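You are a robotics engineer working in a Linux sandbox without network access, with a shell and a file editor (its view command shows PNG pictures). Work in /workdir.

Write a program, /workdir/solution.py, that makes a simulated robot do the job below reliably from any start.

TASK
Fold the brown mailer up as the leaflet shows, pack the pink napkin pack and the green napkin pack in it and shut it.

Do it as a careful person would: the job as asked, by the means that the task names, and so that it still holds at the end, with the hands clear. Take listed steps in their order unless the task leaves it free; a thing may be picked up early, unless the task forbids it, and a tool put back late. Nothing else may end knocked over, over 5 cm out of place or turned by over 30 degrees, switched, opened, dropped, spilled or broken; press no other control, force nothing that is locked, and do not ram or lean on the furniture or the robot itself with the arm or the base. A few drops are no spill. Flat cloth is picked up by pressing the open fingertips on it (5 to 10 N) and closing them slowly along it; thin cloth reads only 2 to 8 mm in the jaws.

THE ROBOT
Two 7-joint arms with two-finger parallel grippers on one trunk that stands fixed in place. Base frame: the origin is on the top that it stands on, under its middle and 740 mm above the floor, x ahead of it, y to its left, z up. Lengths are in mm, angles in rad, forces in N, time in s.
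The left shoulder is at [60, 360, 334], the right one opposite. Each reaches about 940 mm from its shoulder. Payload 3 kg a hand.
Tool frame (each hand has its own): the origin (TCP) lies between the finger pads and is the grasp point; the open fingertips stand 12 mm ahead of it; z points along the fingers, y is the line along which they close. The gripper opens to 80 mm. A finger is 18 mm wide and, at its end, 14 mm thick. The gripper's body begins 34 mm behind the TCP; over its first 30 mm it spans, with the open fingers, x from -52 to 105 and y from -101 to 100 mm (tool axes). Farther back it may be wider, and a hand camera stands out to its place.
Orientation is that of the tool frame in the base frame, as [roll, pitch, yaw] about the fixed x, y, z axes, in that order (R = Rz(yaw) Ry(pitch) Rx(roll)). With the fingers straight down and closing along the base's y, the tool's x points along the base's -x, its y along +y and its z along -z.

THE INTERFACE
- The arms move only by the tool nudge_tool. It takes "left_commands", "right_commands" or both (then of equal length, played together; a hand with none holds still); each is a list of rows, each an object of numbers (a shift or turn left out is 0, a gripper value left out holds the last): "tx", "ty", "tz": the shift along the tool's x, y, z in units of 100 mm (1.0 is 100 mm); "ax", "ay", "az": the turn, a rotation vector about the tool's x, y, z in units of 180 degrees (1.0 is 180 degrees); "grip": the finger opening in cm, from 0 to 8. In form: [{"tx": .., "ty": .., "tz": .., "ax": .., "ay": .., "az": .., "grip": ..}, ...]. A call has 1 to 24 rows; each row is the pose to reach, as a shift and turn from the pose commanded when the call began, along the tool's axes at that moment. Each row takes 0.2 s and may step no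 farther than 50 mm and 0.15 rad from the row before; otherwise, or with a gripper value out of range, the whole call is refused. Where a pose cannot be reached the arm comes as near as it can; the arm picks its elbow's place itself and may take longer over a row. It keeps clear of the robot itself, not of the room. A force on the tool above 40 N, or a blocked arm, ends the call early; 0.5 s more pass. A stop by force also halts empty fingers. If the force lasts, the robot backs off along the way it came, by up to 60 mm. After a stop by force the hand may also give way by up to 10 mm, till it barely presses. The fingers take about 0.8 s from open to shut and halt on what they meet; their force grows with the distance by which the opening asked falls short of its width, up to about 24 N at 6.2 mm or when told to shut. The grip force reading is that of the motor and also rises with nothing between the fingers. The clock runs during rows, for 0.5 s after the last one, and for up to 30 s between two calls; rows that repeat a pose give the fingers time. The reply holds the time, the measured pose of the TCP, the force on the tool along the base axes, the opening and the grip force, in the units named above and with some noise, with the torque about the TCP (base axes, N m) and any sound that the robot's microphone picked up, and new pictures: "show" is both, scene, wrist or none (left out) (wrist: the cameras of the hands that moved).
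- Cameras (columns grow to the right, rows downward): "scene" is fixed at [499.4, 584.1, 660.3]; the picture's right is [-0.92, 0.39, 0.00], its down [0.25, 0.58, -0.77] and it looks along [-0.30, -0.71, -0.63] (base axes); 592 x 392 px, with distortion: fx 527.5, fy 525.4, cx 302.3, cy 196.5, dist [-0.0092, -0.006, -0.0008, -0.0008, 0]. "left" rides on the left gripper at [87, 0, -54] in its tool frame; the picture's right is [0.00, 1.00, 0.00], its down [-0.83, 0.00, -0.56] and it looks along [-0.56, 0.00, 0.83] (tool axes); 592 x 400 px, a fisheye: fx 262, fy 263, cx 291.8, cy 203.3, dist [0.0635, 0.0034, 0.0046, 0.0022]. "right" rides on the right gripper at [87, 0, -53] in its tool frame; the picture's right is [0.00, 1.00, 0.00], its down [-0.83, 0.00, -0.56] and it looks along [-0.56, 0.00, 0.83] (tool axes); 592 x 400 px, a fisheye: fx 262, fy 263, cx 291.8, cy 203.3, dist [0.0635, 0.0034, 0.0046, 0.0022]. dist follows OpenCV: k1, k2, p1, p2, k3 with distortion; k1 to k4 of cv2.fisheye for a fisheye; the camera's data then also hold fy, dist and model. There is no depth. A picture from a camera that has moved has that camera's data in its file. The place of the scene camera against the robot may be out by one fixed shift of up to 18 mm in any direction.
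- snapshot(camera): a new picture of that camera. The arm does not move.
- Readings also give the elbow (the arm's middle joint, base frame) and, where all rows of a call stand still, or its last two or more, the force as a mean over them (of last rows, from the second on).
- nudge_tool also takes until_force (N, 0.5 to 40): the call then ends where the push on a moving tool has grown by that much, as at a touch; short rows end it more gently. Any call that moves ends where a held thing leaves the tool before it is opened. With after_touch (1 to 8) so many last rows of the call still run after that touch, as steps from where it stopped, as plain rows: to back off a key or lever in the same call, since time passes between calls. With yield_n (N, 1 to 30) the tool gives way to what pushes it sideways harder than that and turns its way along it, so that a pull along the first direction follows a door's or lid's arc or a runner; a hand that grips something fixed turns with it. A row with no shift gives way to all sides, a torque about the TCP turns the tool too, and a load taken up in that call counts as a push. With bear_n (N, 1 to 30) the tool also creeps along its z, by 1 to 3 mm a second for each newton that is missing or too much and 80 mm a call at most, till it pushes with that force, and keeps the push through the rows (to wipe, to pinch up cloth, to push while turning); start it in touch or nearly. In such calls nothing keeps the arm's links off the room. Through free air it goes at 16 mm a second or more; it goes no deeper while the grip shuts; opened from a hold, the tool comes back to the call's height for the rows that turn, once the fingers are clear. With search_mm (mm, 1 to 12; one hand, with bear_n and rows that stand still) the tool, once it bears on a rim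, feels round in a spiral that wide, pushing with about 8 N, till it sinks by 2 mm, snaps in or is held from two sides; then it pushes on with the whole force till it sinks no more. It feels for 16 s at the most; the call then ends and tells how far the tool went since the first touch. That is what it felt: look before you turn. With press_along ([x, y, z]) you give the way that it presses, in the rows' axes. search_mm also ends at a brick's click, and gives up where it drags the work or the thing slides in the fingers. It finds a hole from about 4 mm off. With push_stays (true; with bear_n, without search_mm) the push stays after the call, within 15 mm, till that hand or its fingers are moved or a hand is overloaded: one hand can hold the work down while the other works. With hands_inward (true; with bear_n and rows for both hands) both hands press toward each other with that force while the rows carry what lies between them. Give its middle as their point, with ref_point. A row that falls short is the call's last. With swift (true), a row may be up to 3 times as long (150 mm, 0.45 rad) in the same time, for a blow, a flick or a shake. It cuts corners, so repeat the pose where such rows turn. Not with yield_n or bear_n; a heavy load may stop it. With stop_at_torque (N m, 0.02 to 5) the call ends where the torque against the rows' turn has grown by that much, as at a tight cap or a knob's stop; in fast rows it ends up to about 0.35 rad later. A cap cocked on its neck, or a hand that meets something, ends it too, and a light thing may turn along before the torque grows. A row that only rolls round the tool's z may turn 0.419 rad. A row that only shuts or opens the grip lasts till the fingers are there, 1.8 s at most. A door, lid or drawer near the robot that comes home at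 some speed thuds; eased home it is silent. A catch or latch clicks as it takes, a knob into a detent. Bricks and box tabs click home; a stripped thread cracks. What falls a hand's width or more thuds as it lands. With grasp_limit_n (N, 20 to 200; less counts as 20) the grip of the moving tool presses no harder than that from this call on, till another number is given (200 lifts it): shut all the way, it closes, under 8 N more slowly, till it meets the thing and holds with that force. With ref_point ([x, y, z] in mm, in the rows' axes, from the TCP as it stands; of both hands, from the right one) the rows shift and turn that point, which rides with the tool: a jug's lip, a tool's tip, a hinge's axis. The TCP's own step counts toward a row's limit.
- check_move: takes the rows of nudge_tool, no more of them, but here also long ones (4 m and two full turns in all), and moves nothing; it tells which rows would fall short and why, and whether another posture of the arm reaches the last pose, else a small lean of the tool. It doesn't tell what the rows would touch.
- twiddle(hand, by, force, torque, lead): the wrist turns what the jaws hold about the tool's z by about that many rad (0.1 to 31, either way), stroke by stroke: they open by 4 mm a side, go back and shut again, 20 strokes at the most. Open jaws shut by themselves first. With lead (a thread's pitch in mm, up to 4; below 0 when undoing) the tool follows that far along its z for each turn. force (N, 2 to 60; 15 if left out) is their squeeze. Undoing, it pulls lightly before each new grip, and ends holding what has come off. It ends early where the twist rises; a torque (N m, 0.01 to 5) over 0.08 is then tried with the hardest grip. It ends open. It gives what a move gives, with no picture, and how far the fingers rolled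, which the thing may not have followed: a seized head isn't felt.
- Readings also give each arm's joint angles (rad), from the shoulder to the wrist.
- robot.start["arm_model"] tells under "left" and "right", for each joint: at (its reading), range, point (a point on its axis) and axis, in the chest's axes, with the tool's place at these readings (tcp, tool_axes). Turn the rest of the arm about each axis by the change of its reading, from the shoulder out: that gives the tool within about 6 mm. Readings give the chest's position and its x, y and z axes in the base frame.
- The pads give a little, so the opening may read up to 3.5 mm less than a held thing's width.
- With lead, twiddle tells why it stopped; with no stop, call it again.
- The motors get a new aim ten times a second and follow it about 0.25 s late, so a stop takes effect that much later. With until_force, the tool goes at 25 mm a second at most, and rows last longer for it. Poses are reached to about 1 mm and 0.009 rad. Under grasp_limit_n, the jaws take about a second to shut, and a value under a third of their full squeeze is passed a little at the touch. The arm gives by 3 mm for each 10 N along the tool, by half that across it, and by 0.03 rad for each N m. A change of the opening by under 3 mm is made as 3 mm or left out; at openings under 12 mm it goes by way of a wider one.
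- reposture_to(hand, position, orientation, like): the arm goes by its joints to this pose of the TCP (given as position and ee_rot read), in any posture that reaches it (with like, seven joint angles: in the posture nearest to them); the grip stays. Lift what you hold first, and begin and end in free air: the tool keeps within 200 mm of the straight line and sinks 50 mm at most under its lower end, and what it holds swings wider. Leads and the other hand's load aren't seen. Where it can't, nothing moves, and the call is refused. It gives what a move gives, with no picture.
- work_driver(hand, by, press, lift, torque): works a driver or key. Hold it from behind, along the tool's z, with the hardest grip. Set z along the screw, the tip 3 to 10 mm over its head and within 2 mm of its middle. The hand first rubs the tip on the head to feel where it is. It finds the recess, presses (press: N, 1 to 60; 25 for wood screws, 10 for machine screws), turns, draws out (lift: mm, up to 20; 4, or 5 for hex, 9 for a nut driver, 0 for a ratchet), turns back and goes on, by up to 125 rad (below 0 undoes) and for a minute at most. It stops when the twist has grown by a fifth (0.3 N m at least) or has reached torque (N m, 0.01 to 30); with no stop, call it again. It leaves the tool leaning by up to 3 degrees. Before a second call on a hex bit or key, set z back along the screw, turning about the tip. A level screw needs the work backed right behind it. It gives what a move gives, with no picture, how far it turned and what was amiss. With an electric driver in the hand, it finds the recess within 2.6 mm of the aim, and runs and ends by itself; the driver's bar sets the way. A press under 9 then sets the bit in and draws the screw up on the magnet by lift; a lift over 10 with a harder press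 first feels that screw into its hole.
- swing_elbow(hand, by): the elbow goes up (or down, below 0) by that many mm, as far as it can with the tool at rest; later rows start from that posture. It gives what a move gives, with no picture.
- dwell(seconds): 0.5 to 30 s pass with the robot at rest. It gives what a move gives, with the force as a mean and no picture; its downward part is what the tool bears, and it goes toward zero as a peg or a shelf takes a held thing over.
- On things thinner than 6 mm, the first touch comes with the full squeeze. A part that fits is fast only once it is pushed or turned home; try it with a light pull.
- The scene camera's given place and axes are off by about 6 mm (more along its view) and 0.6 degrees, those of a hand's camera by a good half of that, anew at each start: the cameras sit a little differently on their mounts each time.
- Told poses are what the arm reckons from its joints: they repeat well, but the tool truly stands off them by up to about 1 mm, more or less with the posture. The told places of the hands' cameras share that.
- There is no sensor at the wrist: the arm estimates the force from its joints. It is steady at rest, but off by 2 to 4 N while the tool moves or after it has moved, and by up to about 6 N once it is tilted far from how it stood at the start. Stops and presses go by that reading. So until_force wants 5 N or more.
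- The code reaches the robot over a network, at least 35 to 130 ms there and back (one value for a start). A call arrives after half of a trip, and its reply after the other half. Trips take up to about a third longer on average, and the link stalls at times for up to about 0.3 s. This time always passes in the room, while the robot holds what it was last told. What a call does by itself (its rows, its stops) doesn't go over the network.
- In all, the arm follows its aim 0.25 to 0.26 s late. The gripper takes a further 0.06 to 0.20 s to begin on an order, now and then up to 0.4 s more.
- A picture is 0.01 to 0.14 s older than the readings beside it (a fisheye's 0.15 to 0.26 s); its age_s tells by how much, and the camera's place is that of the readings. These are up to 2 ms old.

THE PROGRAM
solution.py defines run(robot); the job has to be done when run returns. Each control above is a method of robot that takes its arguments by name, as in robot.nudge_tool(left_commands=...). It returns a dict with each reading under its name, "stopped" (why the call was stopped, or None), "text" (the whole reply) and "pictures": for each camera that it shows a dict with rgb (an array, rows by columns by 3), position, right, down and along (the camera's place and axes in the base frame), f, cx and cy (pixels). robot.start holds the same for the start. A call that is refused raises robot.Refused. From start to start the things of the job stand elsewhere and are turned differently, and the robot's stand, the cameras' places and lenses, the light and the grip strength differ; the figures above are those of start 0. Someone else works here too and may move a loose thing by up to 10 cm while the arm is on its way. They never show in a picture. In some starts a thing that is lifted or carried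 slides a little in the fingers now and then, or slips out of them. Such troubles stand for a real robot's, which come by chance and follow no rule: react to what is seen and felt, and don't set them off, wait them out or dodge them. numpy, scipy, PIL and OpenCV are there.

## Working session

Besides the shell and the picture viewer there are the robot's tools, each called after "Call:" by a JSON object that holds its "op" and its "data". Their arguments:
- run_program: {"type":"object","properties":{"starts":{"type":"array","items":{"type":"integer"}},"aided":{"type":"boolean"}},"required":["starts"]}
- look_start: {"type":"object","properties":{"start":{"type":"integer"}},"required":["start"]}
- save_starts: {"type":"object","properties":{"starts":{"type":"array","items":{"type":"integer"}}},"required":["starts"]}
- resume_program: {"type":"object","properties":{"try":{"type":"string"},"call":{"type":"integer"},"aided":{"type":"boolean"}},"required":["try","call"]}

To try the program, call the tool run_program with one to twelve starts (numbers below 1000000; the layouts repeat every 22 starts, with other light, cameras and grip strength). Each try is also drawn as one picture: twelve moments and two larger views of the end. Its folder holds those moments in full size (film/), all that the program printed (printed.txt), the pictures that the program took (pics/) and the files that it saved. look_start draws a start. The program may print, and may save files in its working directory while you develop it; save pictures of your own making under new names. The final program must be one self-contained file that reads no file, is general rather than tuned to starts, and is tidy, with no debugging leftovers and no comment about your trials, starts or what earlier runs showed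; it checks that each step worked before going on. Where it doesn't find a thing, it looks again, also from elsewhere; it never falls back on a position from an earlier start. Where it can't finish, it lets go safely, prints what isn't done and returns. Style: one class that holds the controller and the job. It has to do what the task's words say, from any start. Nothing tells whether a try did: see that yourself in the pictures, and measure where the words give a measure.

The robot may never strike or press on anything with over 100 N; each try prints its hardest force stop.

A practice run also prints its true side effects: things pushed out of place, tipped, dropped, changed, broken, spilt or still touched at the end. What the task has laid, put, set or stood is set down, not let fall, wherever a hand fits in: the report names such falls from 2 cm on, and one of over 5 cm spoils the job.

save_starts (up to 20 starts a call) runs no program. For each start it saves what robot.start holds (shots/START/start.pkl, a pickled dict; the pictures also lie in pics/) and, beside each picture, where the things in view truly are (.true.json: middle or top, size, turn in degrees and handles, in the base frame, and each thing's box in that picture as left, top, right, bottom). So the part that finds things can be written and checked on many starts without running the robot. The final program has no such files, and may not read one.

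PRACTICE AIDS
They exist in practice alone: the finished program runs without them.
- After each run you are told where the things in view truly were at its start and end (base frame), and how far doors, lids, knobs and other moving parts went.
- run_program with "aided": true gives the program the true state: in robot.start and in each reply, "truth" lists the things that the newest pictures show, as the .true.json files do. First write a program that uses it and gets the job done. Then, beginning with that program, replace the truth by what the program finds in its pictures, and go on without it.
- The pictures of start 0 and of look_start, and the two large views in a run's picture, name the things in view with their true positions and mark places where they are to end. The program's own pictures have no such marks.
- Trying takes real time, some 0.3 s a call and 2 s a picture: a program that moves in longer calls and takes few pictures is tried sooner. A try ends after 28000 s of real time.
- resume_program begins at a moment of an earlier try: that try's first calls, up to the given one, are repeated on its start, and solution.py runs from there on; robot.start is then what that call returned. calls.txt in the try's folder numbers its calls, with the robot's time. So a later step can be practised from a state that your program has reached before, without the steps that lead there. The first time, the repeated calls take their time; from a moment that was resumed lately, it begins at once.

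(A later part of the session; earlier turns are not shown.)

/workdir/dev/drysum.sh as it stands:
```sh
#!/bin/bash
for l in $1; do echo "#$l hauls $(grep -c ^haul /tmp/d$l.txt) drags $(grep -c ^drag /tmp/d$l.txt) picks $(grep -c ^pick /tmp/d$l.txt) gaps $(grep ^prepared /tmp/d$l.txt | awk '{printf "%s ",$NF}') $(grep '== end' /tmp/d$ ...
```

```bash
cd /workdir/dev; sed -n 301,600p parts/6_job.py
```

```text
            with self.steadied(self.tasks(lifted, [[stroke]], holds, points)) as (hand, side, works):
                return self.roll(hand, side, *works[0])
        strokes = [[self.wall_stroke((98.2, -8), (1, 0), 121, (-8, 70), 1)]]
        with self.steadied(self.tasks(sides, strokes, holds, points + [(210, -8, -JUT)])) as (hand, side, works):
            self.fold(hand, *works, {f"{side} outer wall": 40}, 10)

    def roll(self, hand, side, stroke, joints):
        above, under, lift, fold, down, squeeze, lock, loose, away = stroke
        self.travel(hand, joints)
        self.move(hand, above + under, step=12)
        self.angles.update({f"{side} {name}": 90 for name in SIDE_PANELS if name != "wing"})
        self.angles.update({"front wall": 89, "back wall": 89})
        self.move(hand, lift, step=9)
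        self.bent.add(side)
        self.move(hand, fold, step=5)
        self.move(hand, down, step=4)
        self.clicks = 0
        self.move(hand, squeeze, step=1.2, turn=2)
        for _ in range(4):
            with suppress(Setback):
                self.move(hand, lock, step=1.6)
            if self.clicks >= 2:
                break
        if self.clicks:
            self.locked.add(side)
        self.move(hand, loose, step=5)
        self.move(hand, away, step=20)

    def fold_wing(self):
        ways = [self.swing_stroke(86, 39, 112, 156, (27, 10), gap) for gap in (80, 60)]
        holds = [self.wall_hold(*hold) for hold in LID_HOLDS]
        with self.steadied(self.tasks(self.unfolded("wing", WING_SET), [ways], holds, INLAND)) as (hand, side, works):
            self.fold(hand, *works, {f"{side} wing": 92}, 8)

    def kink_tuck(self):
        ways = [self.kink_stroke(camera) for camera in (1, -1)]
        holds = [self.wall_hold(*hold) for hold in LID_HOLDS]
        with self.steadied(self.tasks(SIDES, [ways], holds, INLAND)) as (hand, _, [(stroke, joints)]):
            above, down, hold, kink, away = stroke
            self.travel(hand, joints)
            self.move(hand, above + down, step=15)
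            self.move(hand, hold, step=2)
            self.check_wall(hand)
            self.angles.update(tuck=22, lid=1.5)
            self.move(hand, kink, step=5, turn=3)
            self.wait(4)
            self.move(hand, away, step=5, turn=4)

    def fold_tuck(self):
        ways = [self.tuck_stroke(camera) for camera in (1, -1)]
        hand, (above, start, fold, away) = self.alone(ways, tuck=100)
        self.glance(hand)
        self.move(hand, above + start, step=10)
        self.angles.update(tuck=62, lid=2)
        self.move(hand, fold[:4], step=3, turn=4)
        self.move(hand, fold[4:], step=4, turn=4)
        self.wait(4)
        self.move(hand, away, step=10, turn=6)

    def shut_lid(self):
        """Carry the lid round, unless it is nearly shut already, and press it home."""
        ways = [self.lid_stroke(camera) for camera in (1, -1)]
        if self.angles["lid"] > 65:
            ways = [[way[-1], way[-2][:1], [], [], [], *way[-2:]] for way in ways]
        hand, (above, start, mount, ride, loose, shut, away) = self.alone(ways, lid=90, tuck=90)
        self.glance(hand)
        self.move(hand, above + start, step=8)
        self.angles.update(lid=90, tuck=89)
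        self.move(hand, mount, step=4)
        self.move(hand, ride, step=4, turn=2)
        self.move(hand, loose + shut, step=3)
        self.wait(4)
        self.shut = (self.measured(hand) - self.aim[hand])[2, 3] < 4
        self.move(hand, away, step=10)

    # ---------------------------------------------------------------- packing

    def pick(self, hand, colour, stroke, joints):
        """Take up a pack; gives its pose in the tool's frame."""
        above, near, down = stroke
        self.rest(OTHER[hand])
        self.travel(hand, joints)
        self.move(hand, above, frame=lying(self.packs[colour]))
        planned, place = self.packs[colour], self.match_pack([self.shoot(hand)], colour)
        if place is None:
            raise Setback(f"the {colour} pack is not where it was")
        place[2] = planned[2] + wrap(2 * (place[2] - planned[2])) / 2
        self.packs[colour], frame = place, lying(place)
        if (np.abs(place - planned) > (15, 15, 12)).any():
            raise Setback(f"the {colour} pack has been moved")
        self.move(hand, above + near, step=20, frame=frame)
        self.move(hand, down, step=5, frame=frame, until_force=15)
        self.move(hand, [(down[0][0], PINCH + spare) for spare in (16, 12, 8, 4, 0, 0)], frame=frame)
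        self.carried, self.grasp = colour, (hand, stroke, place, joints)
        self.check_load(hand)
        self.move(hand, shifted(down, z=90, gap=PINCH), step=15, frame=frame, laden=True)
        self.check_load(hand)
        return np.linalg.inv(down[0][0])

    def loaded(self, hand):
        return PINCH + 1 < self.opening(hand) < PACK[1] + 11

    def check_load(self, hand):
        if not self.loaded(hand):
            self.station = None
            raise Setback(f"the {self.carried} pack is not in the hand")

    def remoteness(self, places):
        """How far places lie from the stretch of the table where the mailer is folded."""
        return np.linalg.norm(places[..., :2] - (self.table[self.table[:, 0].argmax(), 2] - 100, 0), axis=-1)

    def parking(self, hand, colour, stroke):
        """The worth of the best free spot for a pack, the spot, and the first posture there."""
        spots = grid(range(120, 640, 20), range(-760, 761, 20), [0])
        mailer = carry(lying(self.place), np.vstack(list(self.outlines(self.angles).values()))) * (1, 1, 0)
        reach = np.linalg.norm(spots - self.as_right(hand, pose(SHOULDER))[:3, 3], axis=1)
        spots = spots[np.min([
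            reach - 335, 760 - reach, self.on_table(spots) - 48, self.clutter_gap(spots[:, None], 75),
            self.box_gap(spots[:, None], 85, self.pack_boxes(colour) + ARM_FEET + POST),
            np.linalg.norm(spots[:, None] - mailer, axis=-1).min(1) - 110], 0) > 0]
        worth = np.minimum(self.remoteness(spots), 540) - np.linalg.norm(spots[:, :2] - self.packs[colour][:2], axis=1) / 20
        for index in np.argsort(-worth)[::2]:
            places = spots[index] + grid([0], [0], range(0, 360, 30))
            (least, first, _), (again, *_) = (
                self.solo_sweep(hand, lying(places)[:, None] @ self.landmarks(way), np.tile(lying(self.place), (12, 1, 1, 1)))
                for way in (stroke, self.pick_stroke(1, *GRASPS[0])))
            inside = self.on_table(carry(lying(places), self.pack_rings(EYE)[0, 0])).min(1)
            least = np.minimum(least, np.minimum(inside + 10, np.maximum(again, np.roll(again, 6, 0)).max(1))[:, None])
            score = np.minimum(least, 1.5 * AMPLE) - 2 * np.abs(SWIVELS) - 2 * np.abs(first[..., 6] + 0.8)
            best = np.unravel_index(score.argmax(), score.shape)
            if least[best] > AMPLE:
                return worth[index], places[best[0]], first[best]
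        return -999, None, None

    def park_plan(self, colour, least=-99):
        """The best way to take a pack to a spot that is worth so much at least, or None."""
        plans = [(-999, None)]
        for hand in HANDS:
            ease, stroke, joints = self.grasp_plan(hand, colour, GRASPS)
            if stroke:
                worth, *spot = self.parking(hand, colour, stroke)
                plans += [(worth + 3 * ease, (hand, stroke, joints, spot))] * bool(worth > least)
        return max(plans, key=lambda plan: plan[0])[1]

    def aside(self, colour):
        """Whether a pack lies as far out of the mailer's way as it needs to, or as it can."""
        remoteness = self.remoteness(self.packs[colour])
        return remoteness > 440 or not self.park_plan(colour, remoteness + 40)

    def set_down(self, hand, stroke, spot, joints):
        above, near, down = stroke
        self.travel(hand, joints)
        self.check_load(hand)
        self.move(hand, shifted(above, gap=PINCH) + shifted(near, gap=PINCH), step=15, frame=lying(spot), laden=True)
        self.move(hand, shifted(down, z=1, gap=PINCH), step=5, frame=lying(spot))
        self.packs[self.carried], self.carried = spot, None
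        self.move(hand, shifted(down, z=1.5) * 5, frame=lying(spot))
        self.move(hand, above, step=20, frame=lying(spot))

    def park(self, colour):
        """Lay a pack out of the mailer's way, where it is easy to take up again."""
        plan = self.park_plan(colour)
        if not plan:
            raise Setback(f"no arm can take up the {colour} pack")
        hand, stroke, joints, spot = plan
        self.pick(hand, colour, stroke, joints)
        self.set_down(hand, stroke, *spot)
        place = self.match_pack([self.shoot(hand)], colour)
        if place is None:
            raise Setback(f"the {colour} pack does not lie where it was laid")
        self.packs[colour] = place

    def stow(self, colour):
        """Lay a pack in the mailer, beside the other one."""
        grasps = {hand: self.grasp_plan(hand, colour, GRASPS[:1], 1.7) for hand in HANDS}
        easiest = max(grasp[0] for grasp in grasps.values())
        if easiest < 0:
            return self.park(colour)
        other = next(iter(self.packed.values()), (-30, 0))
        x, height = -30 * np.sign(other[0]), 21 + 3 * (abs(other[0]) < 23)
        (hand, *_), (_, (_, joints)) = self.prepare([Task(hand, [[self.stow_stroke(x)]], (), INLAND)
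                                                     for hand in HANDS if grasps[hand][0] > easiest - 12])
        self.station = None
        held = self.pick(hand, colour, *grasps[hand][1:])
        self.station = self.place
        self.travel(hand, joints)
        self.check_load(hand)
        corners = self.pack_rings(self.match_load(hand, held))
        above, over, down, snug, loose, away = self.stow_stroke(x, -corners[..., 0].min(), corners[..., 2].max() - 12, height)
        self.glance(hand)
        self.move(hand, above + over, step=8, laden=True)
        self.move(hand, down, step=5, until_force=15)
        self.move(hand, snug, step=2)
        self.packs[colour], self.carried = self.place.copy(), None
        self.move(hand, loose * 4)
        self.move(hand, away, step=15)
        self.find_pack(colour, self.place[:2])

    # ---------------------------------------------------------------- the job

    def free(self, hand):
        """Have a hand give up what it holds and draw back."""
        if hand in self.holds:
            self.leave_hold(hand)
        elif self.carried and hand == self.grasp[0]:
            with suppress(Setback):
                self.rise(hand, max(0, 120 - self.aim[hand][2, 3]))
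            self.set_down(*self.grasp)
        elif self.aim[hand][2, 3] < 200:
            back = [(self.aim[hand] @ pose((0, 0, -1)), min(80, self.opening(hand) + 24))]
            self.move(hand, back * 4 + [(back[0][0] @ pose((0, 0, -45)), None)], step=10, frame=EYE)
            self.rise(hand, np.clip(140 - self.aim[hand][2, 3], 0, 70))

    def let_go(self):
        """Free both hands, the one that holds the mailer last, and take them to rest."""
        hands = sorted(HANDS, key=lambda hand: hand in self.holds)
        for demands, hand in itertools.product((DEMANDS[:3], DEMANDS[:3], DEMANDS, DEMANDS), hands):
            for _ in range(3):
                if self.carried and not self.loaded(self.grasp[0]):
                    self.carried = None
                with suppress(Setback):
                    self.free(hand)
                    break
            with suppress(Setback):
                self.rest(hand, demands=demands)
        if self.carried:
            raise Setback(f"the {self.carried} pack cannot be laid down")

    def twice(self, look, *arguments):
        """If a look fails, look again with both arms out of the way."""
        try:
            look(*arguments)
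        except Setback as setback:
            print(f"Setback (looking): {setback}.")
            self.let_go()
            look(*arguments)

    def until(self, done, what, action, colour=None, attempts=4):
        """Repeat an action until the pictures show that it has worked."""
        self.failures = []
        for _ in range(attempts):
            if done():
                return
            self.station = None
            try:
                action(colour) if colour else action()
            except Setback as setback:
                print(f"Setback ({what}): {setback}.")
                self.failures += [] if self.station is None else [self.station]
                near = min((self.aim[hand][:3, 3] for hand in HANDS), key=lambda point: point[2] + 999 * (point[2] > 335))[:2]
                self.let_go()
                if colour:
                    self.twice(self.find_pack, colour, near)
            else:
                if colour and not self.locked:
                    continue
            self.twice(self.find_mailer)
        if not done():
            raise Setback(f"{what} did not work")

    def run(self):
        def folded(name, least):
            return lambda: min(angle for panel, angle in self.angles.items() if panel.endswith(name)) > least

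        self.survey()
        for colour in sorted(self.packs, key=lambda colour: -self.remoteness(self.packs[colour])):
            self.until(lambda: self.aside(colour), f"laying the {colour} pack aside", self.park, colour)
        self.until(folded("front wall", 68), "raising the front wall", self.raise_front)
        self.until(folded("back wall", 72), "raising the back wall", self.raise_back)
        self.until(folded("ear", EAR_SET), "folding the ears", self.fold_ear, attempts=9)
        self.until(lambda: len(self.locked) == 2, "rolling the side walls", self.fold_side, attempts=9)
        for colour in COLOURS:
            self.until(lambda: colour in self.packed, f"packing the {colour} pack", self.stow, colour, 6)
        self.until(folded("wing", WING_SET), "folding the lid's wings", self.fold_wing, attempts=5)
        self.until(folded("tuck", 14), "creasing the tuck", self.kink_tuck)
        self.until(folded("tuck", 50), "folding the tuck", self.fold_tuck)
        self.until(lambda: self.shut and folded("lid", 85)(), "shutting the lid", self.shut_lid)
        self.rest(*HANDS)
```

```bash
cd /workdir/dev; cat parts/4_see.py
```

```text
    # ---------------------------------------------------------------- seeing

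    def shoot(self, hand):
        self.wait(0.5)
        return self.develop(hand, self.call("snapshot", camera=hand)["pictures"][hand])

    def develop(self, hand, picture):
        """A picture with its camera's pose and with the kind of each pixel, told by its colour."""
        frame = np.eye(4)
        frame[:3] = np.column_stack([picture[key] for key in ("right", "down", "along", "position")])
        rgb = picture["rgb"].astype(np.float32)
        shot = {**picture, "hand": hand, "frame": frame, "rgb": rgb}
        smooth = cv2.GaussianBlur(rgb, (0, 0), 0.8) + 2
        tint = np.log(smooth[..., [0, 2]] / smooth[..., [1]])
        if hand not in self.table_tints:
            near = self.sample(tint, self.project(shot, grid(range(0, 280, 10), range(-700, 701, 10), [0])))
            blueness = near[:, 1] - near[:, 0]
            self.table_tints[hand] = np.median(near[blueness > np.percentile(blueness, 90) - 0.1], 0)
        tint -= self.table_tints[hand]
        shot["kind"] = np.argmin([np.linalg.norm(tint - own, axis=-1) for own in TINTS], 0).astype(np.uint8) + 1
        own = self.silhouette(shot, self.project(shot, self.hand_rings(hand))) & np.isin(shot["kind"], ROOM)
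        shot["kind"][(smooth.max(-1) < 30) | (own > 0)] = UNSEEN
        return shot

    def hand_rings(self, hand):
        """What a hand hides from its own camera."""
        pad = self.opening(hand) / 2
        half = [(0, -120), (150, -120), (150, -25), (pad + 40, -25), (pad + 18, 15), (pad - 2, 15), (pad - 2, -25), (0, -25)]
        rings = np.array([self.rings(np.multiply(half, (sign, 1)), 1) for sign in (1, -1)])
        return carry(self.measured(hand), np.roll(rings + (0, 0, 11), 1, -1))

    def project(self, shot, points, mount=None):
        """The pixels at which a hand's fisheye camera shows points (..., 3)."""
        frame = shot["frame"] @ (self.mounts[shot["hand"]] if mount is None else mount)
        local = (points - frame[:3, 3]) @ frame[:3, :3]
        off = np.hypot(local[..., 0], local[..., 1]) + 1e-9
        angle = np.arctan2(off, local[..., 2])
        scale = angle * np.polyval([*shot["dist"][3::-1], 1], angle ** 2) / off
        return local[..., :2] * scale[..., None] * (shot["f"], shot["fy"]) + (shot["cx"], shot["cy"])

    @staticmethod
    def sample(image, pixels):
        """An image's values at pixels (..., 2): blended if they are floats, and 0 outside of it."""
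        order = int(image.dtype.kind == "f")
        layers = [map_coordinates(layer, np.moveaxis(pixels[..., ::-1], -1, 0), order=order)
                  for layer in np.moveaxis(np.atleast_3d(image), -1, 0)]
        return np.stack(layers, -1) if image.ndim == 3 else layers[0]

    @staticmethod
    def rings(outline, thickness):
        """Points round the lower and the upper face of a flat thing."""
        corners = np.array([*outline, outline[0]], float)
        way = np.append(0, np.linalg.norm(np.diff(corners, axis=0), axis=1).cumsum())
        steps = np.sort(np.append(way[:-1], np.linspace(0, way[-1], 65 - len(way))[:-1] + 1))
        ring = [np.interp(steps, way, values) for values in corners.T]
        return np.array([np.column_stack([*ring, np.full(len(steps), z)]) for z in (0, thickness)])

    def mailer_rings(self, place, angles):
        frames = self.panel_frames(angles)
        return carry(lying(place) @ np.array([[frames[name]] for name in PANELS]), self.blank_rings)

    @staticmethod
    def silhouette(shot, rings):
        """The pixels that flat things (n, 2 faces, k, 2) cover."""
        mask = np.zeros(shot["kind"].shape, np.uint8)
        for faces in np.round(np.clip(rings, -2000, 2000) * 16).astype(np.int32):
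            for face in (*faces, np.vstack([faces[0, :1], faces[1]])):
                cv2.fillPoly(mask, [face], 1, shift=4)
        return mask

    def edge_matches(self, shot, rings, kinds, reach):
        """Which points of the rings lie on the silhouette's edge, where it is seen, and its normals."""
        inner, outer = kinds
        along = np.roll(rings, -1, -2) - np.roll(rings, 1, -2)
        normals = unit(along[..., ::-1] * (1, -1) + 1e-9)
        normals *= np.sign((normals * (rings - rings.mean(-2, keepdims=True))).sum((-1, -2), keepdims=True))
        points, normals = rings.reshape(-1, 2), normals.reshape(-1, 2)
        mask = self.silhouette(shot, rings)
        index = np.flatnonzero(self.sample(mask, points + 1.3 * normals) + self.sample(mask, points + 4 * normals) == 0)
        steps = np.arange(-reach - 2, reach + 2.1, 0.5)
        kind = self.sample(shot["kind"], points[index, None] + steps[:, None] * normals[index, None])
        edges = np.isin(kind[:, :-8], inner) & np.isin(kind[:, 8:], outer)
        nearest = np.where(edges, np.abs(steps[4:-4]), 99).argmin(1)
        edges &= np.abs(np.arange(edges.shape[1]) - nearest[:, None]) < 8
        seen = edges.sum(1) > 1
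        index, edges = index[seen], edges[seen]
        points, normals = points[index], normals[index]
        points = points + normals * (edges @ steps[4:-4] / edges.sum(1))[:, None]
        colours = self.sample(shot["rgb"], points[:, None] + np.linspace(-2, 2, 9)[:, None] * normals[:, None])
        change = colours[:, :1] - colours[:, -1:]
        change -= change.mean(-1, keepdims=True)
        share = ((colours - colours[:, -1:]) * change).sum(-1) / ((change ** 2).sum(-1) + 1e-6)
        return index, points + normals * (np.clip(share, 0, 1).sum(1, keepdims=True) / 2 - 2.25), normals

    def fit(self, shots, kinds, drawn, guess, spread, reaches=(12, 6, 3)):
        """The values, near guess, for which the silhouette drawn(values, shot) meets the edges seen."""
        def misfit(values):
            errors = [((drawn(values, shot).reshape(-1, 2)[index] - points) * normals).sum(-1) + FRINGE
                      for shot, (index, points, normals) in zip(shots, matches)]
            return np.concatenate([*errors, 2 * (values - guess) / spread])

        values = guess = np.array(guess, float)
        for reach in reaches:
            matches = [self.edge_matches(shot, drawn(values, shot), kinds, reach) for shot in shots]
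            values = least_squares(misfit, values, loss="cauchy", f_scale=reach / 4, x_scale=spread, max_nfev=6).x
        self.debug = (matches, misfit(values), values)
        return values

    def mismatch(self, shot, rings, kinds):
        """The share of a silhouette in which the picture belies it."""
        mask = self.silhouette(shot, self.project(shot, rings))
        inner, outer = (np.isin(shot["kind"], kind) for kind in kinds)
        disc = np.ones((5, 5), np.uint8)
        blobs = cv2.connectedComponents(cv2.erode(inner.astype(np.uint8), disc))[1]
        joined = np.isin(blobs, blobs[mask > 0]) & (blobs > 0)
        inner &= (cv2.dilate(joined.astype(np.uint8), disc) | mask) > 0
        wrong = (outer & (cv2.erode(mask, disc) > 0)) | (inner & (cv2.dilate(mask, disc) == 0))
        return (wrong.sum() + 1) / (inner[mask > 0].sum() + 1)

    def search_mailer(self, shots, middle, angles):
        """The place near middle at which the mailer's silhouette covers the card seen best."""
        def best_of(places):
            at = carry(lying(places), points)
            return places[np.argmax(sum(self.sample(image, self.project(shot, at)).sum(1)
                                        for image, shot in zip(worth, shots)))]

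        points = np.vstack(list(self.outlines(angles, 70).values()))
        worth = [cv2.blur(cv2.dilate((shot["kind"] == BROWN) - np.isin(shot["kind"], ROOM).astype(np.float32),
                                     np.ones((7, 7))), (9, 9)) for shot in shots]
        wide, narrow = range(-260, 261, 20), range(-15, 16, 5)
        places = [best_of(best_of(grid(wide, wide, [yaw]) + (*middle, 0)) + grid(narrow, narrow, (-4, 0, 4)))
                  for yaw in range(-180, 180, 12)]
        return min(places, key=lambda place: sum(
            self.mismatch(shot, self.mailer_rings(place, angles), (BROWN, ROOM)) for shot in shots))

    def calibrate(self, shots):
        """Find the flat blank, and how the cameras sit on the hands."""
        def mount(values, hand):
            own = values[3:].reshape(2, 6)[HANDS.index(hand)]
            return pose(own[:3], own[3:])

        flat = self.mailer_rings((0, 0, 0), self.angles)
        values = self.fit(
            shots, (BROWN, ROOM), lambda values, shot: self.project(
                shot, carry(lying(values[:3]), flat), mount(values, shot["hand"])),
            [*self.place] + [0] * 12, [50, 50, 20] + [4, 4, 4, 0.4, 0.4, 0.4] * 2, (12, 6, 3, 3))
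        self.place, self.mounts = values[:3], {hand: mount(values, hand) for hand in HANDS}

    def map_table(self, shots):
        """Find the table's edges, and what else stands on it."""
        def seen_as(*kinds):
            return np.isin(views, kinds).any(0)

        def opened(mask, size):
            return cv2.morphologyEx(mask.astype(np.uint8), cv2.MORPH_OPEN, np.ones((size // CELL | 1,) * 2, np.uint8))

        views = np.array([self.sample(shot["kind"], self.project(shot, MAP)) for shot in shots])
        count, blobs, stats, _ = cv2.connectedComponentsWithStats(opened(seen_as(TABLE) & ~seen_as(FLOOR), 14))
        top = np.isin(blobs, [blob for blob in range(1, count) if stats[blob, cv2.CC_STAT_AREA] * CELL ** 2 > 12000])
        if not top.any():
            raise Setback("the table is not to be seen")
        corners = cv2.boxPoints(cv2.minAreaRect(MAP[top][:, :2].astype(np.float32))).astype(float)
        normals = unit(corners + np.roll(corners, 1, 0) - 2 * corners.mean(0))
        self.table = np.column_stack([normals, (normals * corners).sum(1)])
        flat = carry(np.linalg.inv(lying(self.place)), MAP)[..., :2]
        blank = np.zeros((600, 600), np.uint8)
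        for *_, outline in PANELS.values():
            cv2.fillPoly(blank, [np.int32(outline) + 300], 1)
        known = seen_as(TABLE, PINK, GREEN) | (self.sample(blank, flat + 300) > 0)
        known |= (self.box_gap(MAP[:, :, None], 0, POST + ARM_FEET) < 15) | (self.on_table(MAP) < 0)
        unknown = opened(~known, 70)
        self.clutter = CELL * (cv2.distanceTransform(1 - unknown, cv2.DIST_L2, 5).clip(0, 999)
                               - cv2.distanceTransform(unknown, cv2.DIST_L2, 5))

    def match_mailer(self, shots):
        """Fit the mailer's place and folds to pictures; gives how badly they match."""
        def badness(place, angles):
            return np.mean([self.mismatch(shot, self.mailer_rings(place, angles), (BROWN, ROOM)) for shot in shots])

        def doubt(badness, _, angles):
            return badness + sum(abs(angles[name] - self.angles[name]) for name in PANELS) / 3e4

        def refined(place, angles):
            names = [name for name in PANELS if abs(angles[name]) > 3 or name in moved]
            values = self.fit(shots, (BROWN, ROOM), lambda values, shot: self.project(shot, self.mailer_rings(
                values[:3], {**angles, **dict(zip(names, values[3:]))})),
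                [*place] + [angles[name] for name in names], [30, 30, 10] + [8 if name in moved else 2 for name in names])
            place, angles = values[:3], {**angles, **dict(zip(names, values[3:]))}
            return badness(place, angles), place, angles

        def refolded(place, angles, names=None):
            for name in names or moved * 2:
                angles = min(({**angles, name: angle} for angle in (angles[name], *range(0, 100, 12))),
                             key=lambda trial: doubt(badness(place, trial), place, trial))
            return refined(place, angles)

        moved = [name for name in PANELS if abs(self.angles[name] - self.seen_angles[name]) > 0.01]
        found = [refined(self.place, self.angles)]
        if found[0][0] > GOOD_MATCH:
            found.append(refolded(*found[0][1:]))
        for angles in [self.angles] + [self.seen_angles] * bool(moved):
            if min(entry[0] for entry in found) > GOOD_MATCH:
                found.append(refined(self.search_mailer(shots, self.place[:2], angles), angles))
                found.append(refolded(*found[-1][1:]))
        best = min(found, key=lambda entry: doubt(*entry))
        if best[0] > GOOD_MATCH:
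            loose = [name for name in list(PANELS)[1:] if name.split()[0] not in self.locked or "wing" in name]
            other = refolded(*best[1:], loose)
            return other if doubt(*other) < doubt(*best) - 0.3 * best[0] else best
        return best

    def pack_rings(self, frame):
        return carry(frame, self.rings(grid((-1, 1), (-1, 1))[[0, 1, 3, 2]] * PACK[:2] / 2, PACK[2]))[None]

    def match_pack(self, shots, colour):
        """The place of a pack that lies flat in the pictures, or None."""
        kind = PINK + COLOURS.index(colour)
        cells = MAP[::2, ::2] + (0, 0, 12)
        found = []
        for shot in shots:
            mask = (self.sample(shot["kind"], self.project(shot, cells)) == kind) & (self.on_table(cells) > -30)
            mask = cv2.morphologyEx(mask.astype(np.uint8), cv2.MORPH_CLOSE, np.ones((5, 5), np.uint8))
            for contour in cv2.findContours(mask, cv2.RETR_EXTERNAL, cv2.CHAIN_APPROX_SIMPLE)[0]:
                middle, size, yaw = cv2.minAreaRect(cells[contour[:, 0, 1], contour[:, 0, 0], :2].astype(np.float32))
                odd = np.abs(np.sort(size)[::-1] - PACK[:2]).sum()
                if odd < 45:
                    found.append((odd, [*middle, yaw + 90 * (size[0] < size[1])], shot))
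        if not found:
            return None
        _, place, shot = min(found, key=lambda entry: entry[0])
        return self.fit([shot], ((kind, WHITE), (*ROOM, BROWN)), lambda values, shot: self.project(
            shot, self.pack_rings(lying(values))), place, (10, 10, 10), (8, 4, 3))

    def match_load(self, hand, held):
        """How the pack sits in the hand; held is how it was taken."""
        def slid(values):
            return pose((values[0], 0, 0), (0, values[1], 0)) @ held

        shot = self.shoot(hand)
        kinds = (PINK + COLOURS.index(self.carried), WHITE), (*ROOM, BROWN)
        tcp = self.measured(hand)
        guess = min(grid(range(-18, 19, 6), range(-12, 37, 8)), key=lambda values: np.abs(values).sum() / 2e3
                    + self.mismatch(shot, self.pack_rings(tcp @ slid(values)), (kinds[0][0], kinds[1])))
        return slid(self.fit([shot], kinds, lambda values, shot: self.project(
            shot, self.pack_rings(tcp @ slid(values))), guess, (5, 5)))

    # ---------------------------------------------------------------- looking

    def view(self, target, bearings, tilt, away, frame=EYE, hands=HANDS):
        """A picture of a point, from the first of these bearings that an arm reaches with ease."""
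        ways = [self.view_stroke(target, bearing, tilt, away) for bearing in bearings]
        return self.shoot(self.alone(ways, frame, hands)[0])

    def tour(self, *stops):
        """Pictures of the whole table from both hands; each stop is written for the right hand."""
        return [self.view((x, y * sign), [bearing * sign + turn for turn in (0, -20, 20)], tilt, away, hands=[hand])
                for hand, sign in SIDES.items() for (x, y), bearing, tilt, away in stops]

    def survey(self):
        for hand in HANDS:
            self.rise(hand, max(0, TALLEST + 72 - self.aim[hand][2, 3]))
        self.rest(*HANDS)
        for _ in range(3):
            shots = self.tour(*OVERVIEWS, ((190, 0), -50, 30, 520), ((190, 0), 50, 30, 520))
            close = shots[1:4] + shots[5:]
            self.place = self.search_mailer(close[1::2], (150, 0), self.angles)
            self.calibrate(close)
            rings = self.mailer_rings(self.place, self.angles)
            if max(self.mismatch(shot, rings, (BROWN, ROOM)) for shot in close) < FAIR_MATCH:
                break
        else:
            raise Setback("the flat mailer is not to be seen")
        self.map_table(shots)
        for colour in COLOURS:
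            self.packs[colour] = self.match_pack(shots, colour)
            if self.packs[colour] is None:
                del self.packs[colour]
                self.find_pack(colour)

    def find_mailer(self):
        """Look where the mailer lies now, and how far its creases have folded."""
        frame, shots = lying(self.place), []
        target, tilt = ((0, 30), 30) if self.angles["back wall"] > 10 else ((0, 60), 20)
        for turn in (0, -50, 50):
            shots.append(self.view(target, np.add((-90, -70, -110, -50, -130, -20, -160), turn), tilt, 470, frame))
            if self.angles["tuck"] > 10:
                shots.append(self.view((0, 10), (-10, -170, 20, 160, -35, -145), 45, 480, frame))
            badness, place, angles = self.match_mailer(shots)
            if badness < (FAIR_MATCH if turn else GOOD_MATCH):
                self.place, self.angles, self.seen_angles = place, angles, dict(angles)
                return
            shots = shots[-2:]
        raise Setback("the mailer does not look as it should")

    def find_pack(self, colour, near=None):
        """Look for a pack near a point first, then all over the table, and note where it lies."""
        looks = [lambda: self.tour(*OVERVIEWS), lambda: self.tour(((190, -300), 20, 25, 500), ((190, 0), 0, 25, 500))]
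        if near is not None:
            looks.insert(0, lambda: [self.view(near, range(-180, 180, 45), 15, 400)])
        for look in looks:
            try:
                place = self.match_pack(look(), colour)
            except Setback:
                continue
            if place is not None:
                return self.note_pack(colour, place)
        raise Setback(f"the {colour} pack is not to be seen")

    def note_pack(self, colour, place):
        own = carry(np.linalg.inv(lying(self.place)), np.array([(*place[:2], 0)]))[0, :2]
        self.packs.pop(colour, None)
        if len(self.locked) == 2 and (np.abs(own) < (75, 45)).all():
            self.packed[colour] = own
        else:
            self.packs[colour] = place

    def glance(self, hand):
        """Make sure that the mailer still lies where it was seen."""
        shot = self.shoot(hand)
        rings = self.mailer_rings((0, 0, 0), self.angles)
        place = self.fit([shot], (BROWN, ROOM), lambda values, shot: self.project(shot, carry(lying(values), rings)),
                         self.place, (8, 8, 3), (24, 12, 6))
        before, after = (self.mismatch(shot, carry(lying(at), rings), (BROWN, ROOM)) for at in (self.place, place))
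        self.debug = (place, before, after)
        moved = before > 3 * FAIR_MATCH or (before > after + GOOD_MATCH and effort(place, self.place) > 8)
        if moved and not (self.doubted is not None and effort(self.doubted, self.place) < 5):
            self.doubted, self.station = self.place, None
            raise Setback("the mailer is not where it was")
```

```bash
cd /workdir/dev; cat dbg.py x8.py; echo ------; cat dryjob.py dry.py; ./drysum.sh "3 8" 2>/dev/null
```

```text
import re, pickle, glob, time, copy, sys, traceback
np.set_printoptions(precision=1, suppress=True, linewidth=200)
TNAME={n:'brown mailer '+n.replace('tuck','tuck flap').replace('wing','lid wing') for n in PANELS if n!='base'}
def short(n): return ''.join(w[0] for w in n.split())+('d' if n=='lid' else '')
class Dev(MailerJob):
    VERB=0; GUARD=True; SNAP=False
    def snap(s):
        if s.SNAP: s.note(s.robot.snapshot(camera='scene')); s.n+=1
    def __init__(s,robot):
        super().__init__(robot); s.mock=type(robot).__name__=='Mock'; s.truth={}; s.log=[]; s.note(robot.start); s.n=0; s.saved=[]
        if s.mock:
            for h in HANDS: T=np.eye(4); T[:3,3],T[:3,:3]=robot.cmd[h]; s.aim[h]=T
            if getattr(robot,'state',None): s.__dict__.update(robot.state)
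        elif robot.start['time_s']>0:
            import base64,zlib
            s.__dict__.update(pickle.loads(zlib.decompress(base64.b64decode(STATE)))); s.note(robot.start); print('state at',s.n,[round(distance(s.aim[h],s.measured(h))[0]) for h in HANDS])
    def mark(s,tag=None):
        if tag: print('== %s: call %d t%.0f cpu%.0f'%(tag,s.n,s.reading['time_s'],time.process_time()))
        c=s.__dict__.pop('_c',None)
        if c is None or c[0] is not s.clutter: c=[s.clutter,np.clip(s.clutter,-400,400).astype(np.int16)]
        d=copy.deepcopy({k:v for k,v in s.__dict__.items() if k not in('robot','reading','log','mock','saved','clutter','debug','blank_rings','boxes','boxes_for','VERB','GUARD','SNAP')}); d['clutter']=c[1]; s._c=c
        if s.mock:
            if tag: s.robot.dump('/workdir/dev/ck/%s.pkl'%tag.split()[0],d)
            return
        s.log.append(dict(state=d,reading={k:v for k,v in s.reading.items() if k not in('pictures','arm_model','text','truth')}))
    def flush(s):
        if not s.mock: pickle.dump(s.log,open('state.pkl','wb')); pickle.dump(s.saved,open('shots.pkl','wb'))
    def note(s,r):
        for t in r.get('truth') or []: s.truth[t['name']]=t
    def call(s,control,**a):
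        try: r=super().call(control,**a)
        except Setback as e: print('   REFUSED',s.n,str(e)[:300]); raise
        s.note(r); s.n+=1
        if r.get('heard'): print('   heard',r['heard'])
        for l in (r.get('text') or '').split('\n'):
            if l and not re.match(r'(left|right)(_| joints allow)|chest|time_s|stops so far|taken|heard|stopped in row|truth|picture',l): print('   TEXT',s.n,l[:200])
        return r
    def true_place(s): m=s.truth['brown mailer']; return np.array([*m['centre'][:2],m['yaw']],float)
    def true_pack(s,c): m=s.truth.get(c+' napkin pack'); return m and np.array([*m['centre'][:2],m['yaw']],float)
    def true_angles(s): return {n:s.truth[t]['now'] for n,t in TNAME.items() if t in s.truth}
    def off(s,place=None):
        place=s.place if place is None else place; p=s.true_place(); return np.append(lying(place)[:2,:2].T@(p-place)[:2],wrap(p[2]-place[2]))
    def rep(s,tag,h=None):
        if s.place is None: return
        o='%d %s'%(s.n,tag); M=lying(s.place)
        if 'brown mailer' in s.truth:
            A=s.true_angles(); ch={n:v for n,v in A.items() if abs(v-getattr(s,'shown',{}).get(n,0))>1.4}; s.shown={**getattr(s,'shown',{}),**ch}
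            o+=' M%+.0f%+.0f%+.0f'%tuple(s.off())+(' tilt%d'%s.truth['brown mailer']['tilt'] if s.truth['brown mailer']['tilt'] else '')+' '+' '.join('%s=%.0f'%(short(n),v) for n,v in ch.items())
        if h: o+=' |%s F%.0f,%.0f,%.0f w%.1f'%(h[0],*(M[:3,:3].T@s.reading[h+'_contact_force']),s.opening(h)); e=distance(s.aim[h],s.measured(h)); o+=' e%.0f'%e[0] if e[0]>1.5 else ''
        if s.mock and s.VERB>1: o+=' '+str(s.robot.touched()).replace("'",'')
        print(o)
    def move(s,hand,leg,*a,**k):
        f=sys._getframe(1); tag=[n for n,v in f.f_locals.items() if v is leg]; tag=tag[0] if tag else f.f_code.co_name
        try: super().move(hand,leg,*a,**k)
        finally:
            s.snap(); s.mark()
            if s.VERB: s.rep(tag,hand)
    def opening(s,h): w=super().opening(h); return max(w,1) if s.mock else w
    def wait(s,t): super().wait(t); s.mark()
    def hop(s,hand,joints,like):
        r=super().hop(hand,joints,like); s.snap(); s.SNAP and s.rep('posture',hand); s.mark(); e=np.abs(s.joints(hand)-joints).max()
        if e>.15: print('   posture',hand,'off %.2f'%e,like is not joints)
        return r
    def hauls(s,goal):
        r=super().hauls(goal)
        for hand,_,q,route in r: print('haul',hand,route[0],route[8],route[-1])
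        if not r: print('no haul to',goal)
        return r
    def drag(s,shift): print('drag',shift); return super().drag(shift)
    def prepare(s,tasks):
        t0=time.process_time(); t,c=super().prepare(tasks); print('prepared',t.hand,'side',t.side,s.place,'hold',[i for i,h in enumerate(t.holds) if h is c[0][0]],'cpu%.0f'%(time.process_time()-t0),'gap %.0f'%s.plan(lying(s.place)[None],t)[0][0]); return t,c
    def pick(s,hand,colour,stroke,joints): print('pick',hand,colour,s.packs[colour],joints,'lean %.0f'%np.degrees(np.arccos(-stroke[0][0][0][2,2]))); return super().pick(hand,colour,stroke,joints)
    def set_down(s,hand,stroke,spot,joints): print('set down',spot); return super().set_down(hand,stroke,spot,joints)
    def until(s,done,what,*a,**k):
        s.mark(what); super().until(done,what,*a,**k)
class Guarded(Dev):
    def shoot(s,hand):
        shot=super().shoot(hand); f=sys._getframe(1); tags=[]
        while f and len(tags)<4:
            if f.f_code.co_name[0]!='<' and f.f_code.co_name not in tags: tags.append(f.f_code.co_name)
            f=f.f_back
        pic={k:v for k,v in shot.items() if k not in('kind','rgb','frame')}; pic['png']=cv2.imencode('.png',shot['rgb'].astype(np.uint8))[1]
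        s.mark(); s.saved.append(dict(tags=tags,n=s.n,hand=hand,pic=pic,state=s.log[-1]['state'],tool=s.measured(hand),joints={k:s.joints(k) for k in HANDS})); return shot
    def check(s,tag):
        if 'brown mailer' not in s.truth: print(tag,s.place,' '.join('%s=%.0f'%(short(n),v) for n,v in s.angles.items() if abs(v)>2)); return
        e=s.off(); A=s.true_angles(); d={n:s.angles[n]-v for n,v in A.items()}
        bad=np.hypot(*e[:2])>3 or abs(e[2])>1.5 or max(map(abs,d.values()))>8
        print('%d %s %s err'%(s.n,tag,s.place),e,' '.join('%s=%.0f%+.0f'%(short(n),A[n],v) for n,v in d.items() if abs(v)>2.5),'BAD'*int(bad))
        if bad and s.GUARD: s.place=s.true_place(); s.angles.update(A); s.seen_angles=dict(s.angles)
    def survey(s):
        if s.place is not None: return
        super().survey(); s.check('survey'); print('table',s.table.round(3).tolist()); s.mark()
    def match_mailer(s,shots):
        r=super().match_mailer(shots); s.bad=getattr(s,'bad',[])+[round(float(r[0]),3)]; return r
    def find_mailer(s):
        s.bad=[]
        try: super().find_mailer()
        except Setback as e:
            if not(s.GUARD and s.truth): raise
            print('FIND FAILED',e)
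        s.check('find%s'%s.bad); s.mark()
    def match_pack(s,shots,colour):
        p=super().match_pack(shots,colour); t=s.true_pack(colour)
        if p is None or t is None: print('  %d pack'%s.n,colour,p,t); return p
        e=p-t; e[2]=wrap(2*e[2])/2; print('  %d pack'%s.n,colour,p,'err',e,'z',s.truth[colour+' napkin pack']['centre'][2],'tilt',s.truth[colour+' napkin pack'].get('tilt')); return p
    def match_load(s,hand,held):
        r=super().match_load(hand,held); t=s.truth.get(s.carried+' napkin pack'); c=carry(r,np.array([[0,0,8.]]))[0]
        print('  %d load'%s.n,c,'taken',carry(held,np.array([[0,0,8.]]))[0],'turn %.0f'%distance(r,held)[1],'true',t and (carry(np.linalg.inv(s.measured(hand)),np.array([t['centre']]))[0],t.get('tilt'))); return r
    def glance(s,hand):
        try: super().glance(hand)
        finally: r=s.debug; print('  %d glance'%s.n,r[0]-s.place,'%.3f %.3f'%r[1:],'true',s.true_place()-s.place if s.truth else '')
class Blind(Dev):
    TAB={0:(396,-736),3:(298,-446),8:(298,-444),13:(395,-640),14:(347,-793),15:(394,-742),17:(444,-640),5:(396,-640),19:(646,-443),20:(640,-846)}
    def shoot(s,hand): return None
    def glance(s,hand): pass
    def survey(s):
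        if s.place is not None: return
        for hand in HANDS: s.rise(hand, max(0, TALLEST + 72 - s.aim[hand][2, 3]))
        s.rest(*HANDS)
        if not getattr(s,'NOTOUR',0): s.tour(*OVERVIEWS, ((190, 0), -50, 30, 520), ((190, 0), 50, 30, 520))
        s.place=s.true_place(); lay=s.robot.lay; e=s.robot.edge; y=s.TAB.get(lay,(0,np.clip(-643+1.1*s.place[1],-846,-444)))[1]
        s.table=np.array([(1,0,e),(-1,0,738-e),(0,1,y+1286),(0,-1,-y)],float)
        x0,y0={19:(363,-122),20:(378,-521)}.get(lay,(-330,-210)); u=((MAP[...,0]>x0)&(MAP[...,0]<x0+193)&(MAP[...,1]>y0)&(MAP[...,1]<y0+420)).astype(np.uint8)
        s.clutter=CELL*(cv2.distanceTransform(1-u,cv2.DIST_L2,5).clip(0,999)-cv2.distanceTransform(u,cv2.DIST_L2,5))
        for c in COLOURS: s.packs[c]=s.true_pack(c)
    def match_mailer(s,shots): return 0,s.true_place(),{**s.angles,**s.true_angles()}
    def match_pack(s,shots,colour): return s.true_pack(colour)
    def match_load(s,hand,held): return held
def Job(robot): return (Blind if type(robot).__name__=='Mock' else Guarded)(robot)
class Tee:
    """prints go to log.txt; only lines that start with ! are shown"""
    def __init__(s): s.f=open('log.txt','w'); s.o=sys.stdout; s.b=''
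    def write(s,t):
        s.f.write(t); s.f.flush(); s.b+=t
        while '\n' in s.b:
            l,s.b=s.b.split('\n',1)
            if l.startswith(('Setback','NOT DONE','== end','Traceback')): s.o.write(l[:130]+'\n')
    def flush(s): pass
def drive(robot,f,verb=1,quiet=True):
    import contextlib
    with contextlib.redirect_stdout(Tee() if quiet and type(robot).__name__!='Mock' else sys.stdout):
        j=Job(robot); j.VERB=verb
        try: f(j)
        except Setback as e: print('NOT DONE',e)
        except Exception: traceback.print_exc(file=sys.stdout)
        finally: j.mark('end'); j.flush()
def run(robot):
    Dev.GUARD=False; drive(robot,lambda j:j.run())
------

class Dry(Blind):
    def rep(s,*a): pass
    def opening(s,h):
        g=s.robot.grip[h]; return 51 if s.carried and s.loadedh==h and g==48 else 3 if g==0 else g
    def pick(s,hand,*a): s.loadedh=hand; return super().pick(hand,*a)
    def call(s,control,**a):
        if s.place is not None: s.robot.put(s.place,s.angles)
        s.robot.mute=sys._getframe(3).f_code.co_name in('haul','fold','shut_lid')
        r=super().call(control,**a); s.clicks+=2; return r
    def match_mailer(s,shots): return 0,s.place+np.random.randn(3)*(1,1,.4),dict(s.angles)
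    def match_pack(s,shots,colour):
        if colour in s.packed: return np.array([*carry(lying(s.place),np.array([[*s.packed[colour],0]]))[0,:2],0])
        p=s.packs[colour].copy()
        if np.array_equal(p,s.place): p[:2]=carry(lying(s.place),np.array([[-30 if s.packed else 30,5,0.]]))[0,:2]
        return p
    def survey(s):
        super().survey(); 
        for c in COLOURS:
            s.packs[c][2]+=s.yaw
    def mark(s,tag=None):
        if tag: print('== %s: call %d t%.0f cpu%.0f'%(tag,s.n,s.reading['time_s'],time.process_time()))
        if tag and tag!='end': pickle.dump((dict(s.robot.q),dict(s.robot.cmd),dict(s.robot.grip),{k:v for k,v in s.__dict__.items() if k not in('robot','reading','log','until')}),open('/tmp/dry%d_%s.pkl'%(s.robot.lay,''.join(w[0] for w in tag.split())),'wb'))
    def move(s,hand,leg,*a,**k): return MailerJob.move(s,hand,leg,*a,**k)
def load(robot,tag):
    j=Dry(robot); robot.q,robot.cmd,robot.grip,d=pickle.load(open('/tmp/dry%d_%s.pkl'%(robot.lay,tag),'rb')); j.__dict__.update(d)
    robot.advance(None,robot.cmd); [robot.links(h) for h in HANDS]; j.reading.update(robot.reply(None)); return j
def dry(robot,args):
    np.random.seed(0); opt=dict(a.split('=') for a in args)
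    j=load(robot,opt['from']) if 'from' in opt else Dry(robot); j.yaw=float(opt.get('yaw',0))
    if 'to' in opt:
        u=j.until
        def until(done,what,*a,**k):
            if opt['to'] in what: j.mark(what); raise Setback('(stop)')
            u(done,what,*a,**k)
        j.until=until
    try: j.run()
    except Setback as e: print('NOT DONE',e)
    j.mark('end')
"""kinematics-only run: python3 dry.py START [verb]"""
import sys,time,numpy as np,mujoco,pickle
from mock import *
from mock import Mock as M0
class Mock(M0):
    def advance(s,A,B,T=.2,until=None,f0=None):
        for h in B:
            F=fk(h,s.q[h])[8]; s.d.joint(h).qpos=[*F[:3,3]/1000,*quat(F[:3,:3])]; s.aim(h,F[:3,3],F[:3,:3])
            for k in (1,-1): s.d.joint(f'{h}_f{k}').qpos=s.grip[h]/2000
        s.d.time+=T; mujoco.mj_kinematics(s.m,s.d)
    def idle(s,T): s.d.time+=T
    def clear(s):
        s.d.ncon=0; super().clear()
        s.log={k:v for k,v in s.log.items() if not(k.split('|')[-1] in PAN and (s.mute or v>0))}
    mute=False
    def force(s,h): return np.zeros(3)
    def put(s,place,angles):
        d=s.d; d.joint('base').qpos=[place[0]/1000,place[1]/1000,.0015,*quat(Rot.from_euler('z',place[2],degrees=True).as_matrix())]
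        for n,a in angles.items():
            if n!='base': d.qpos[s.adr[s.names.index(n.replace('tuck','tuck flap').replace('wing','lid wing'))]]=np.radians(a)
    def dump(s,*a): pass
if __name__=='__main__':
    t=time.time(); st=int(sys.argv[1]); r=Mock(st,warn=6); ns={}
    import glob
    src=''.join(open(f).read() for f in sorted(glob.glob('/workdir/dev/parts/*.py')))+open('/workdir/dev/dbg.py').read()+open('/workdir/dev/dryjob.py').read()
    open('/tmp/dry_src%d.py'%st,'w').write(src)
    exec(compile(src,'/tmp/dry_src%d.py'%st,'exec'),ns); ns['dry'](r,sys.argv[2:]); print('real %.0f'%(time.time()-t))
#3 hauls 0 drags 2 picks 1 gaps 13  
#8 hauls 0 drags 2 picks 1 gaps 12  
```

```bash
cd /workdir/dev; ./drysum.sh "3 8 12 16" 2>/dev/null; cat t33.py dl.py; diff old/parts_push/6_job.py parts/6_job.py | grep -n -i "push" | head -20
```

```text
#3 hauls 7 drags 2 picks 1 gaps 13 19 20 20 24 23 23  
#8 hauls 7 drags 2 picks 1 gaps 12 19 20 20 24 21 23  
#12 hauls 14 drags 2 picks 4 gaps 15 19 13 20 23 22 19 9 26 8 20 31 18 27 23   call 654 t1453 cpu288
      !! {'right_l6_0|tuck flap': -10.0}
      !! {'right_l5_2|tuck flap': -3.0}
#16 hauls 14 drags 2 picks 4 gaps 8 19 20 20 23 24 27 13 20 14 24 31 27 27 23   call 640 t1437 cpu355
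      !! {'right_l5_2|tuck flap': -5.0}
      !! {'right_l5_2|tuck flap': -8.0}
      !! {'right_l5_2|tuck flap': -3.0}
      !! {'left q4': 3.02}
from dl import *
import itertools
class Stop(Exception): pass
lay=int(sys.argv[1])
j=at(lay,'rtfw'); print('##',lay,j.table.tolist(),j.packs,j.place); packs=j.packs; j.packs={}
def prep(tasks):
    t=time.process_time()
    for gap,place,task in itertools.islice(j.stations(tasks,range(-180,180,15)),6): print('   %.0f'%gap,place,task.hand,task.side,'way',j.choices(place,task) is not None,flush=True)
    print('   cpu %.0f'%(time.process_time()-t)); raise Stop
j.prepare=prep
def do(name,A={},f=None):
    j.angles.update(A); print(name,list(A)[:2],flush=True)
    try: (f or getattr(j,name))()
    except Stop: pass
def side(s): return {f'{s} {n}':90 for n in SIDE_PANELS if n!='wing'}
do('raise_front'); do('raise_back',{'front wall':80}); do('fold_ear',{'back wall':80,'lid':5})
do('fold_ear',{'left front ear':88}); do('fold_ear',{'right front ear':88}); do('fold_ear',{'left back ear':88}); j.angles['left back ear']=0; do('fold_ear',{'right back ear':88}); j.angles['left back ear']=88
for s in SIDES:
    keep=dict(j.angles); j.locked={OTHER[s]} ; do('fold_side '+s,{},j.fold_side); do('roll '+s,{s+' outer wall':40},j.fold_side); j.angles=keep
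j.angles.update({**side('left'),**side('right'),'front wall':89,'back wall':89}); j.locked=set(SIDES)
for x in (-30,30): do('stow',{},lambda:prep([Task(h,[[j.stow_stroke(x)]],(),INLAND) for h in HANDS]))
do('fold_wing',{'left wing':90}); do('fold_wing',{'left wing':0,'right wing':90}); do('kink_tuck',{'left wing':90})
import sys,glob,time,numpy as np,pickle
from dry import *
src=''.join(open(f).read() for f in sorted(glob.glob('/workdir/dev/parts/*.py')))+open('/workdir/dev/dbg.py').read()+open('/workdir/dev/dryjob.py').read()
open('/tmp/dl_src.py','w').write(src); exec(compile(src,'/tmp/dl_src.py','exec'),globals())
def at(lay,tag): return load(Mock(lay,warn=6),tag)
127:<     def push_plan(self, goal, task, wanted):
128:<         """The fewest pushes that bring the flat blank near goal, to where the task has the wanted clearance."""
129:<         changes, pushes = zip(*itertools.starmap(self.push_ways, itertools.product(EDGES, (1, -1), (25, 55, 95, 140, 190))))
131:<         paths = np.array([[[way[2][0][0], way[3][2][0], way[4][0][0]] for way in ways] for ways in pushes])
134:<             before, push = grid(range(len(beam)), range(len(pushes))).astype(int).T
136:<             places = np.column_stack([(frames @ lying(changes[push]))[:, :2, 3], beam[before, 2] + changes[push, 2]])
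137:<             tools = frames[:, None, None] @ paths[push]
146:<             beam, plans = places[kept], [plans[before[index]] + [pushes[push[index]]] for index in kept]
158:<         """Push the flat blank on towards goal with the fingertips, if there is a way."""
159:<         pushes = self.push_plan(goal, task, wanted)
160:<         for ways in pushes[:3]:
161:<             hand, (above, near, down, push, away) = self.alone(ways)
165:<             frame, change = lying(self.place), push[-1][0] @ np.linalg.inv(push[0][0])
166:<             self.move(hand, push, step=12)
170:<         return bool(pushes)
245:>         self.move(hand, push[:-3], step=step, turn=6)
247:<         self.move(hand, push, step=step, turn=6)
250:>             self.move(hand, push[-3:], step=step, turn=6)
```

```bash
cd /workdir/dev; sed -n '/def push_ways/,/return bool(pushes)/p' old/parts_push/6_job.py; grep -n -A16 "def push_stroke" old/parts_push/5_strokes.py; grep -n -A3 "EDGES" old/parts_push/1_head.py; ls -la --time-style=full-iso old/ | head -20; grep -l "^push" /workdir/runs/*/log.txt /workdir/runs/*/printed.txt 2>/dev/null | head
```

```text
192:EDGES = (  # of the blank's right half, to push on: x, y, the bearing of the push, the finger opening
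193-    (222.5, 0, 180, 50), (192, 53.8, -92.6, 12), (192, -53.8, 92.6, 12), (148, 83, 180, 0), (148, -83, 180, 0),
194-    (45, -116.7, 90, 50), (20, 283.3, -90, 40), (114, 213.6, -110.4, 0), (134.5, 187, 180, 0))
195-SET = 0.595  # the share of its widest fold that a crease keeps
total 124
drwxr-xr-x 13 agent agent  4096 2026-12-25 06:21:59.273945190 +0000 .
drwxr-xr-x  5 agent agent  4096 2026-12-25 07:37:36.386111018 +0000 ..
-rw-r--r--  1 agent agent  8290 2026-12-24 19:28:28.960965382 +0000 1_head.py
-rw-r--r--  1 agent agent 11624 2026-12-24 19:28:28.961127052 +0000 2_arm.py
-rw-r--r--  1 agent agent  5250 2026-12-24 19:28:28.961244292 +0000 3_move.py
-rw-r--r--  1 agent agent  6627 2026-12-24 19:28:28.961361702 +0000 5_strokes.py
-rw-r--r--  1 agent agent 11010 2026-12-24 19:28:28.961486932 +0000 6_job.py
-rw-r--r--  1 agent agent  5218 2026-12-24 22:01:03.644763680 +0000 dbg_040.py
-rw-r--r--  1 agent agent 10067 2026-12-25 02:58:55.450676237 +0000 dbg_push.py
drwxr-xr-x  2 agent agent  4096 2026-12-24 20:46:35.625820405 +0000 parts_038
drwxr-xr-x  2 agent agent  4096 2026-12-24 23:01:14.764842870 +0000 parts_045
drwxr-xr-x  2 agent agent  4096 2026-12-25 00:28:09.266676652 +0000 parts_047
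drwxr-xr-x  2 agent agent  4096 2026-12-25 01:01:49.686724265 +0000 parts_048
drwxr-xr-x  2 agent agent  4096 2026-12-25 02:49:49.993945999 +0000 parts_055
drwxr-xr-x  2 agent agent  4096 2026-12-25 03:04:53.134129408 +0000 parts_056
drwxr-xr-x  2 agent agent  4096 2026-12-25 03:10:18.136826356 +0000 parts_056b
drwxr-xr-x  2 agent agent  4096 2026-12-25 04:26:21.552120575 +0000 parts_057
drwxr-xr-x  2 agent agent  4096 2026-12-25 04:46:42.740145167 +0000 parts_061
drwxr-xr-x  2 agent agent  4096 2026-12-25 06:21:59.279593844 +0000 parts_063
```

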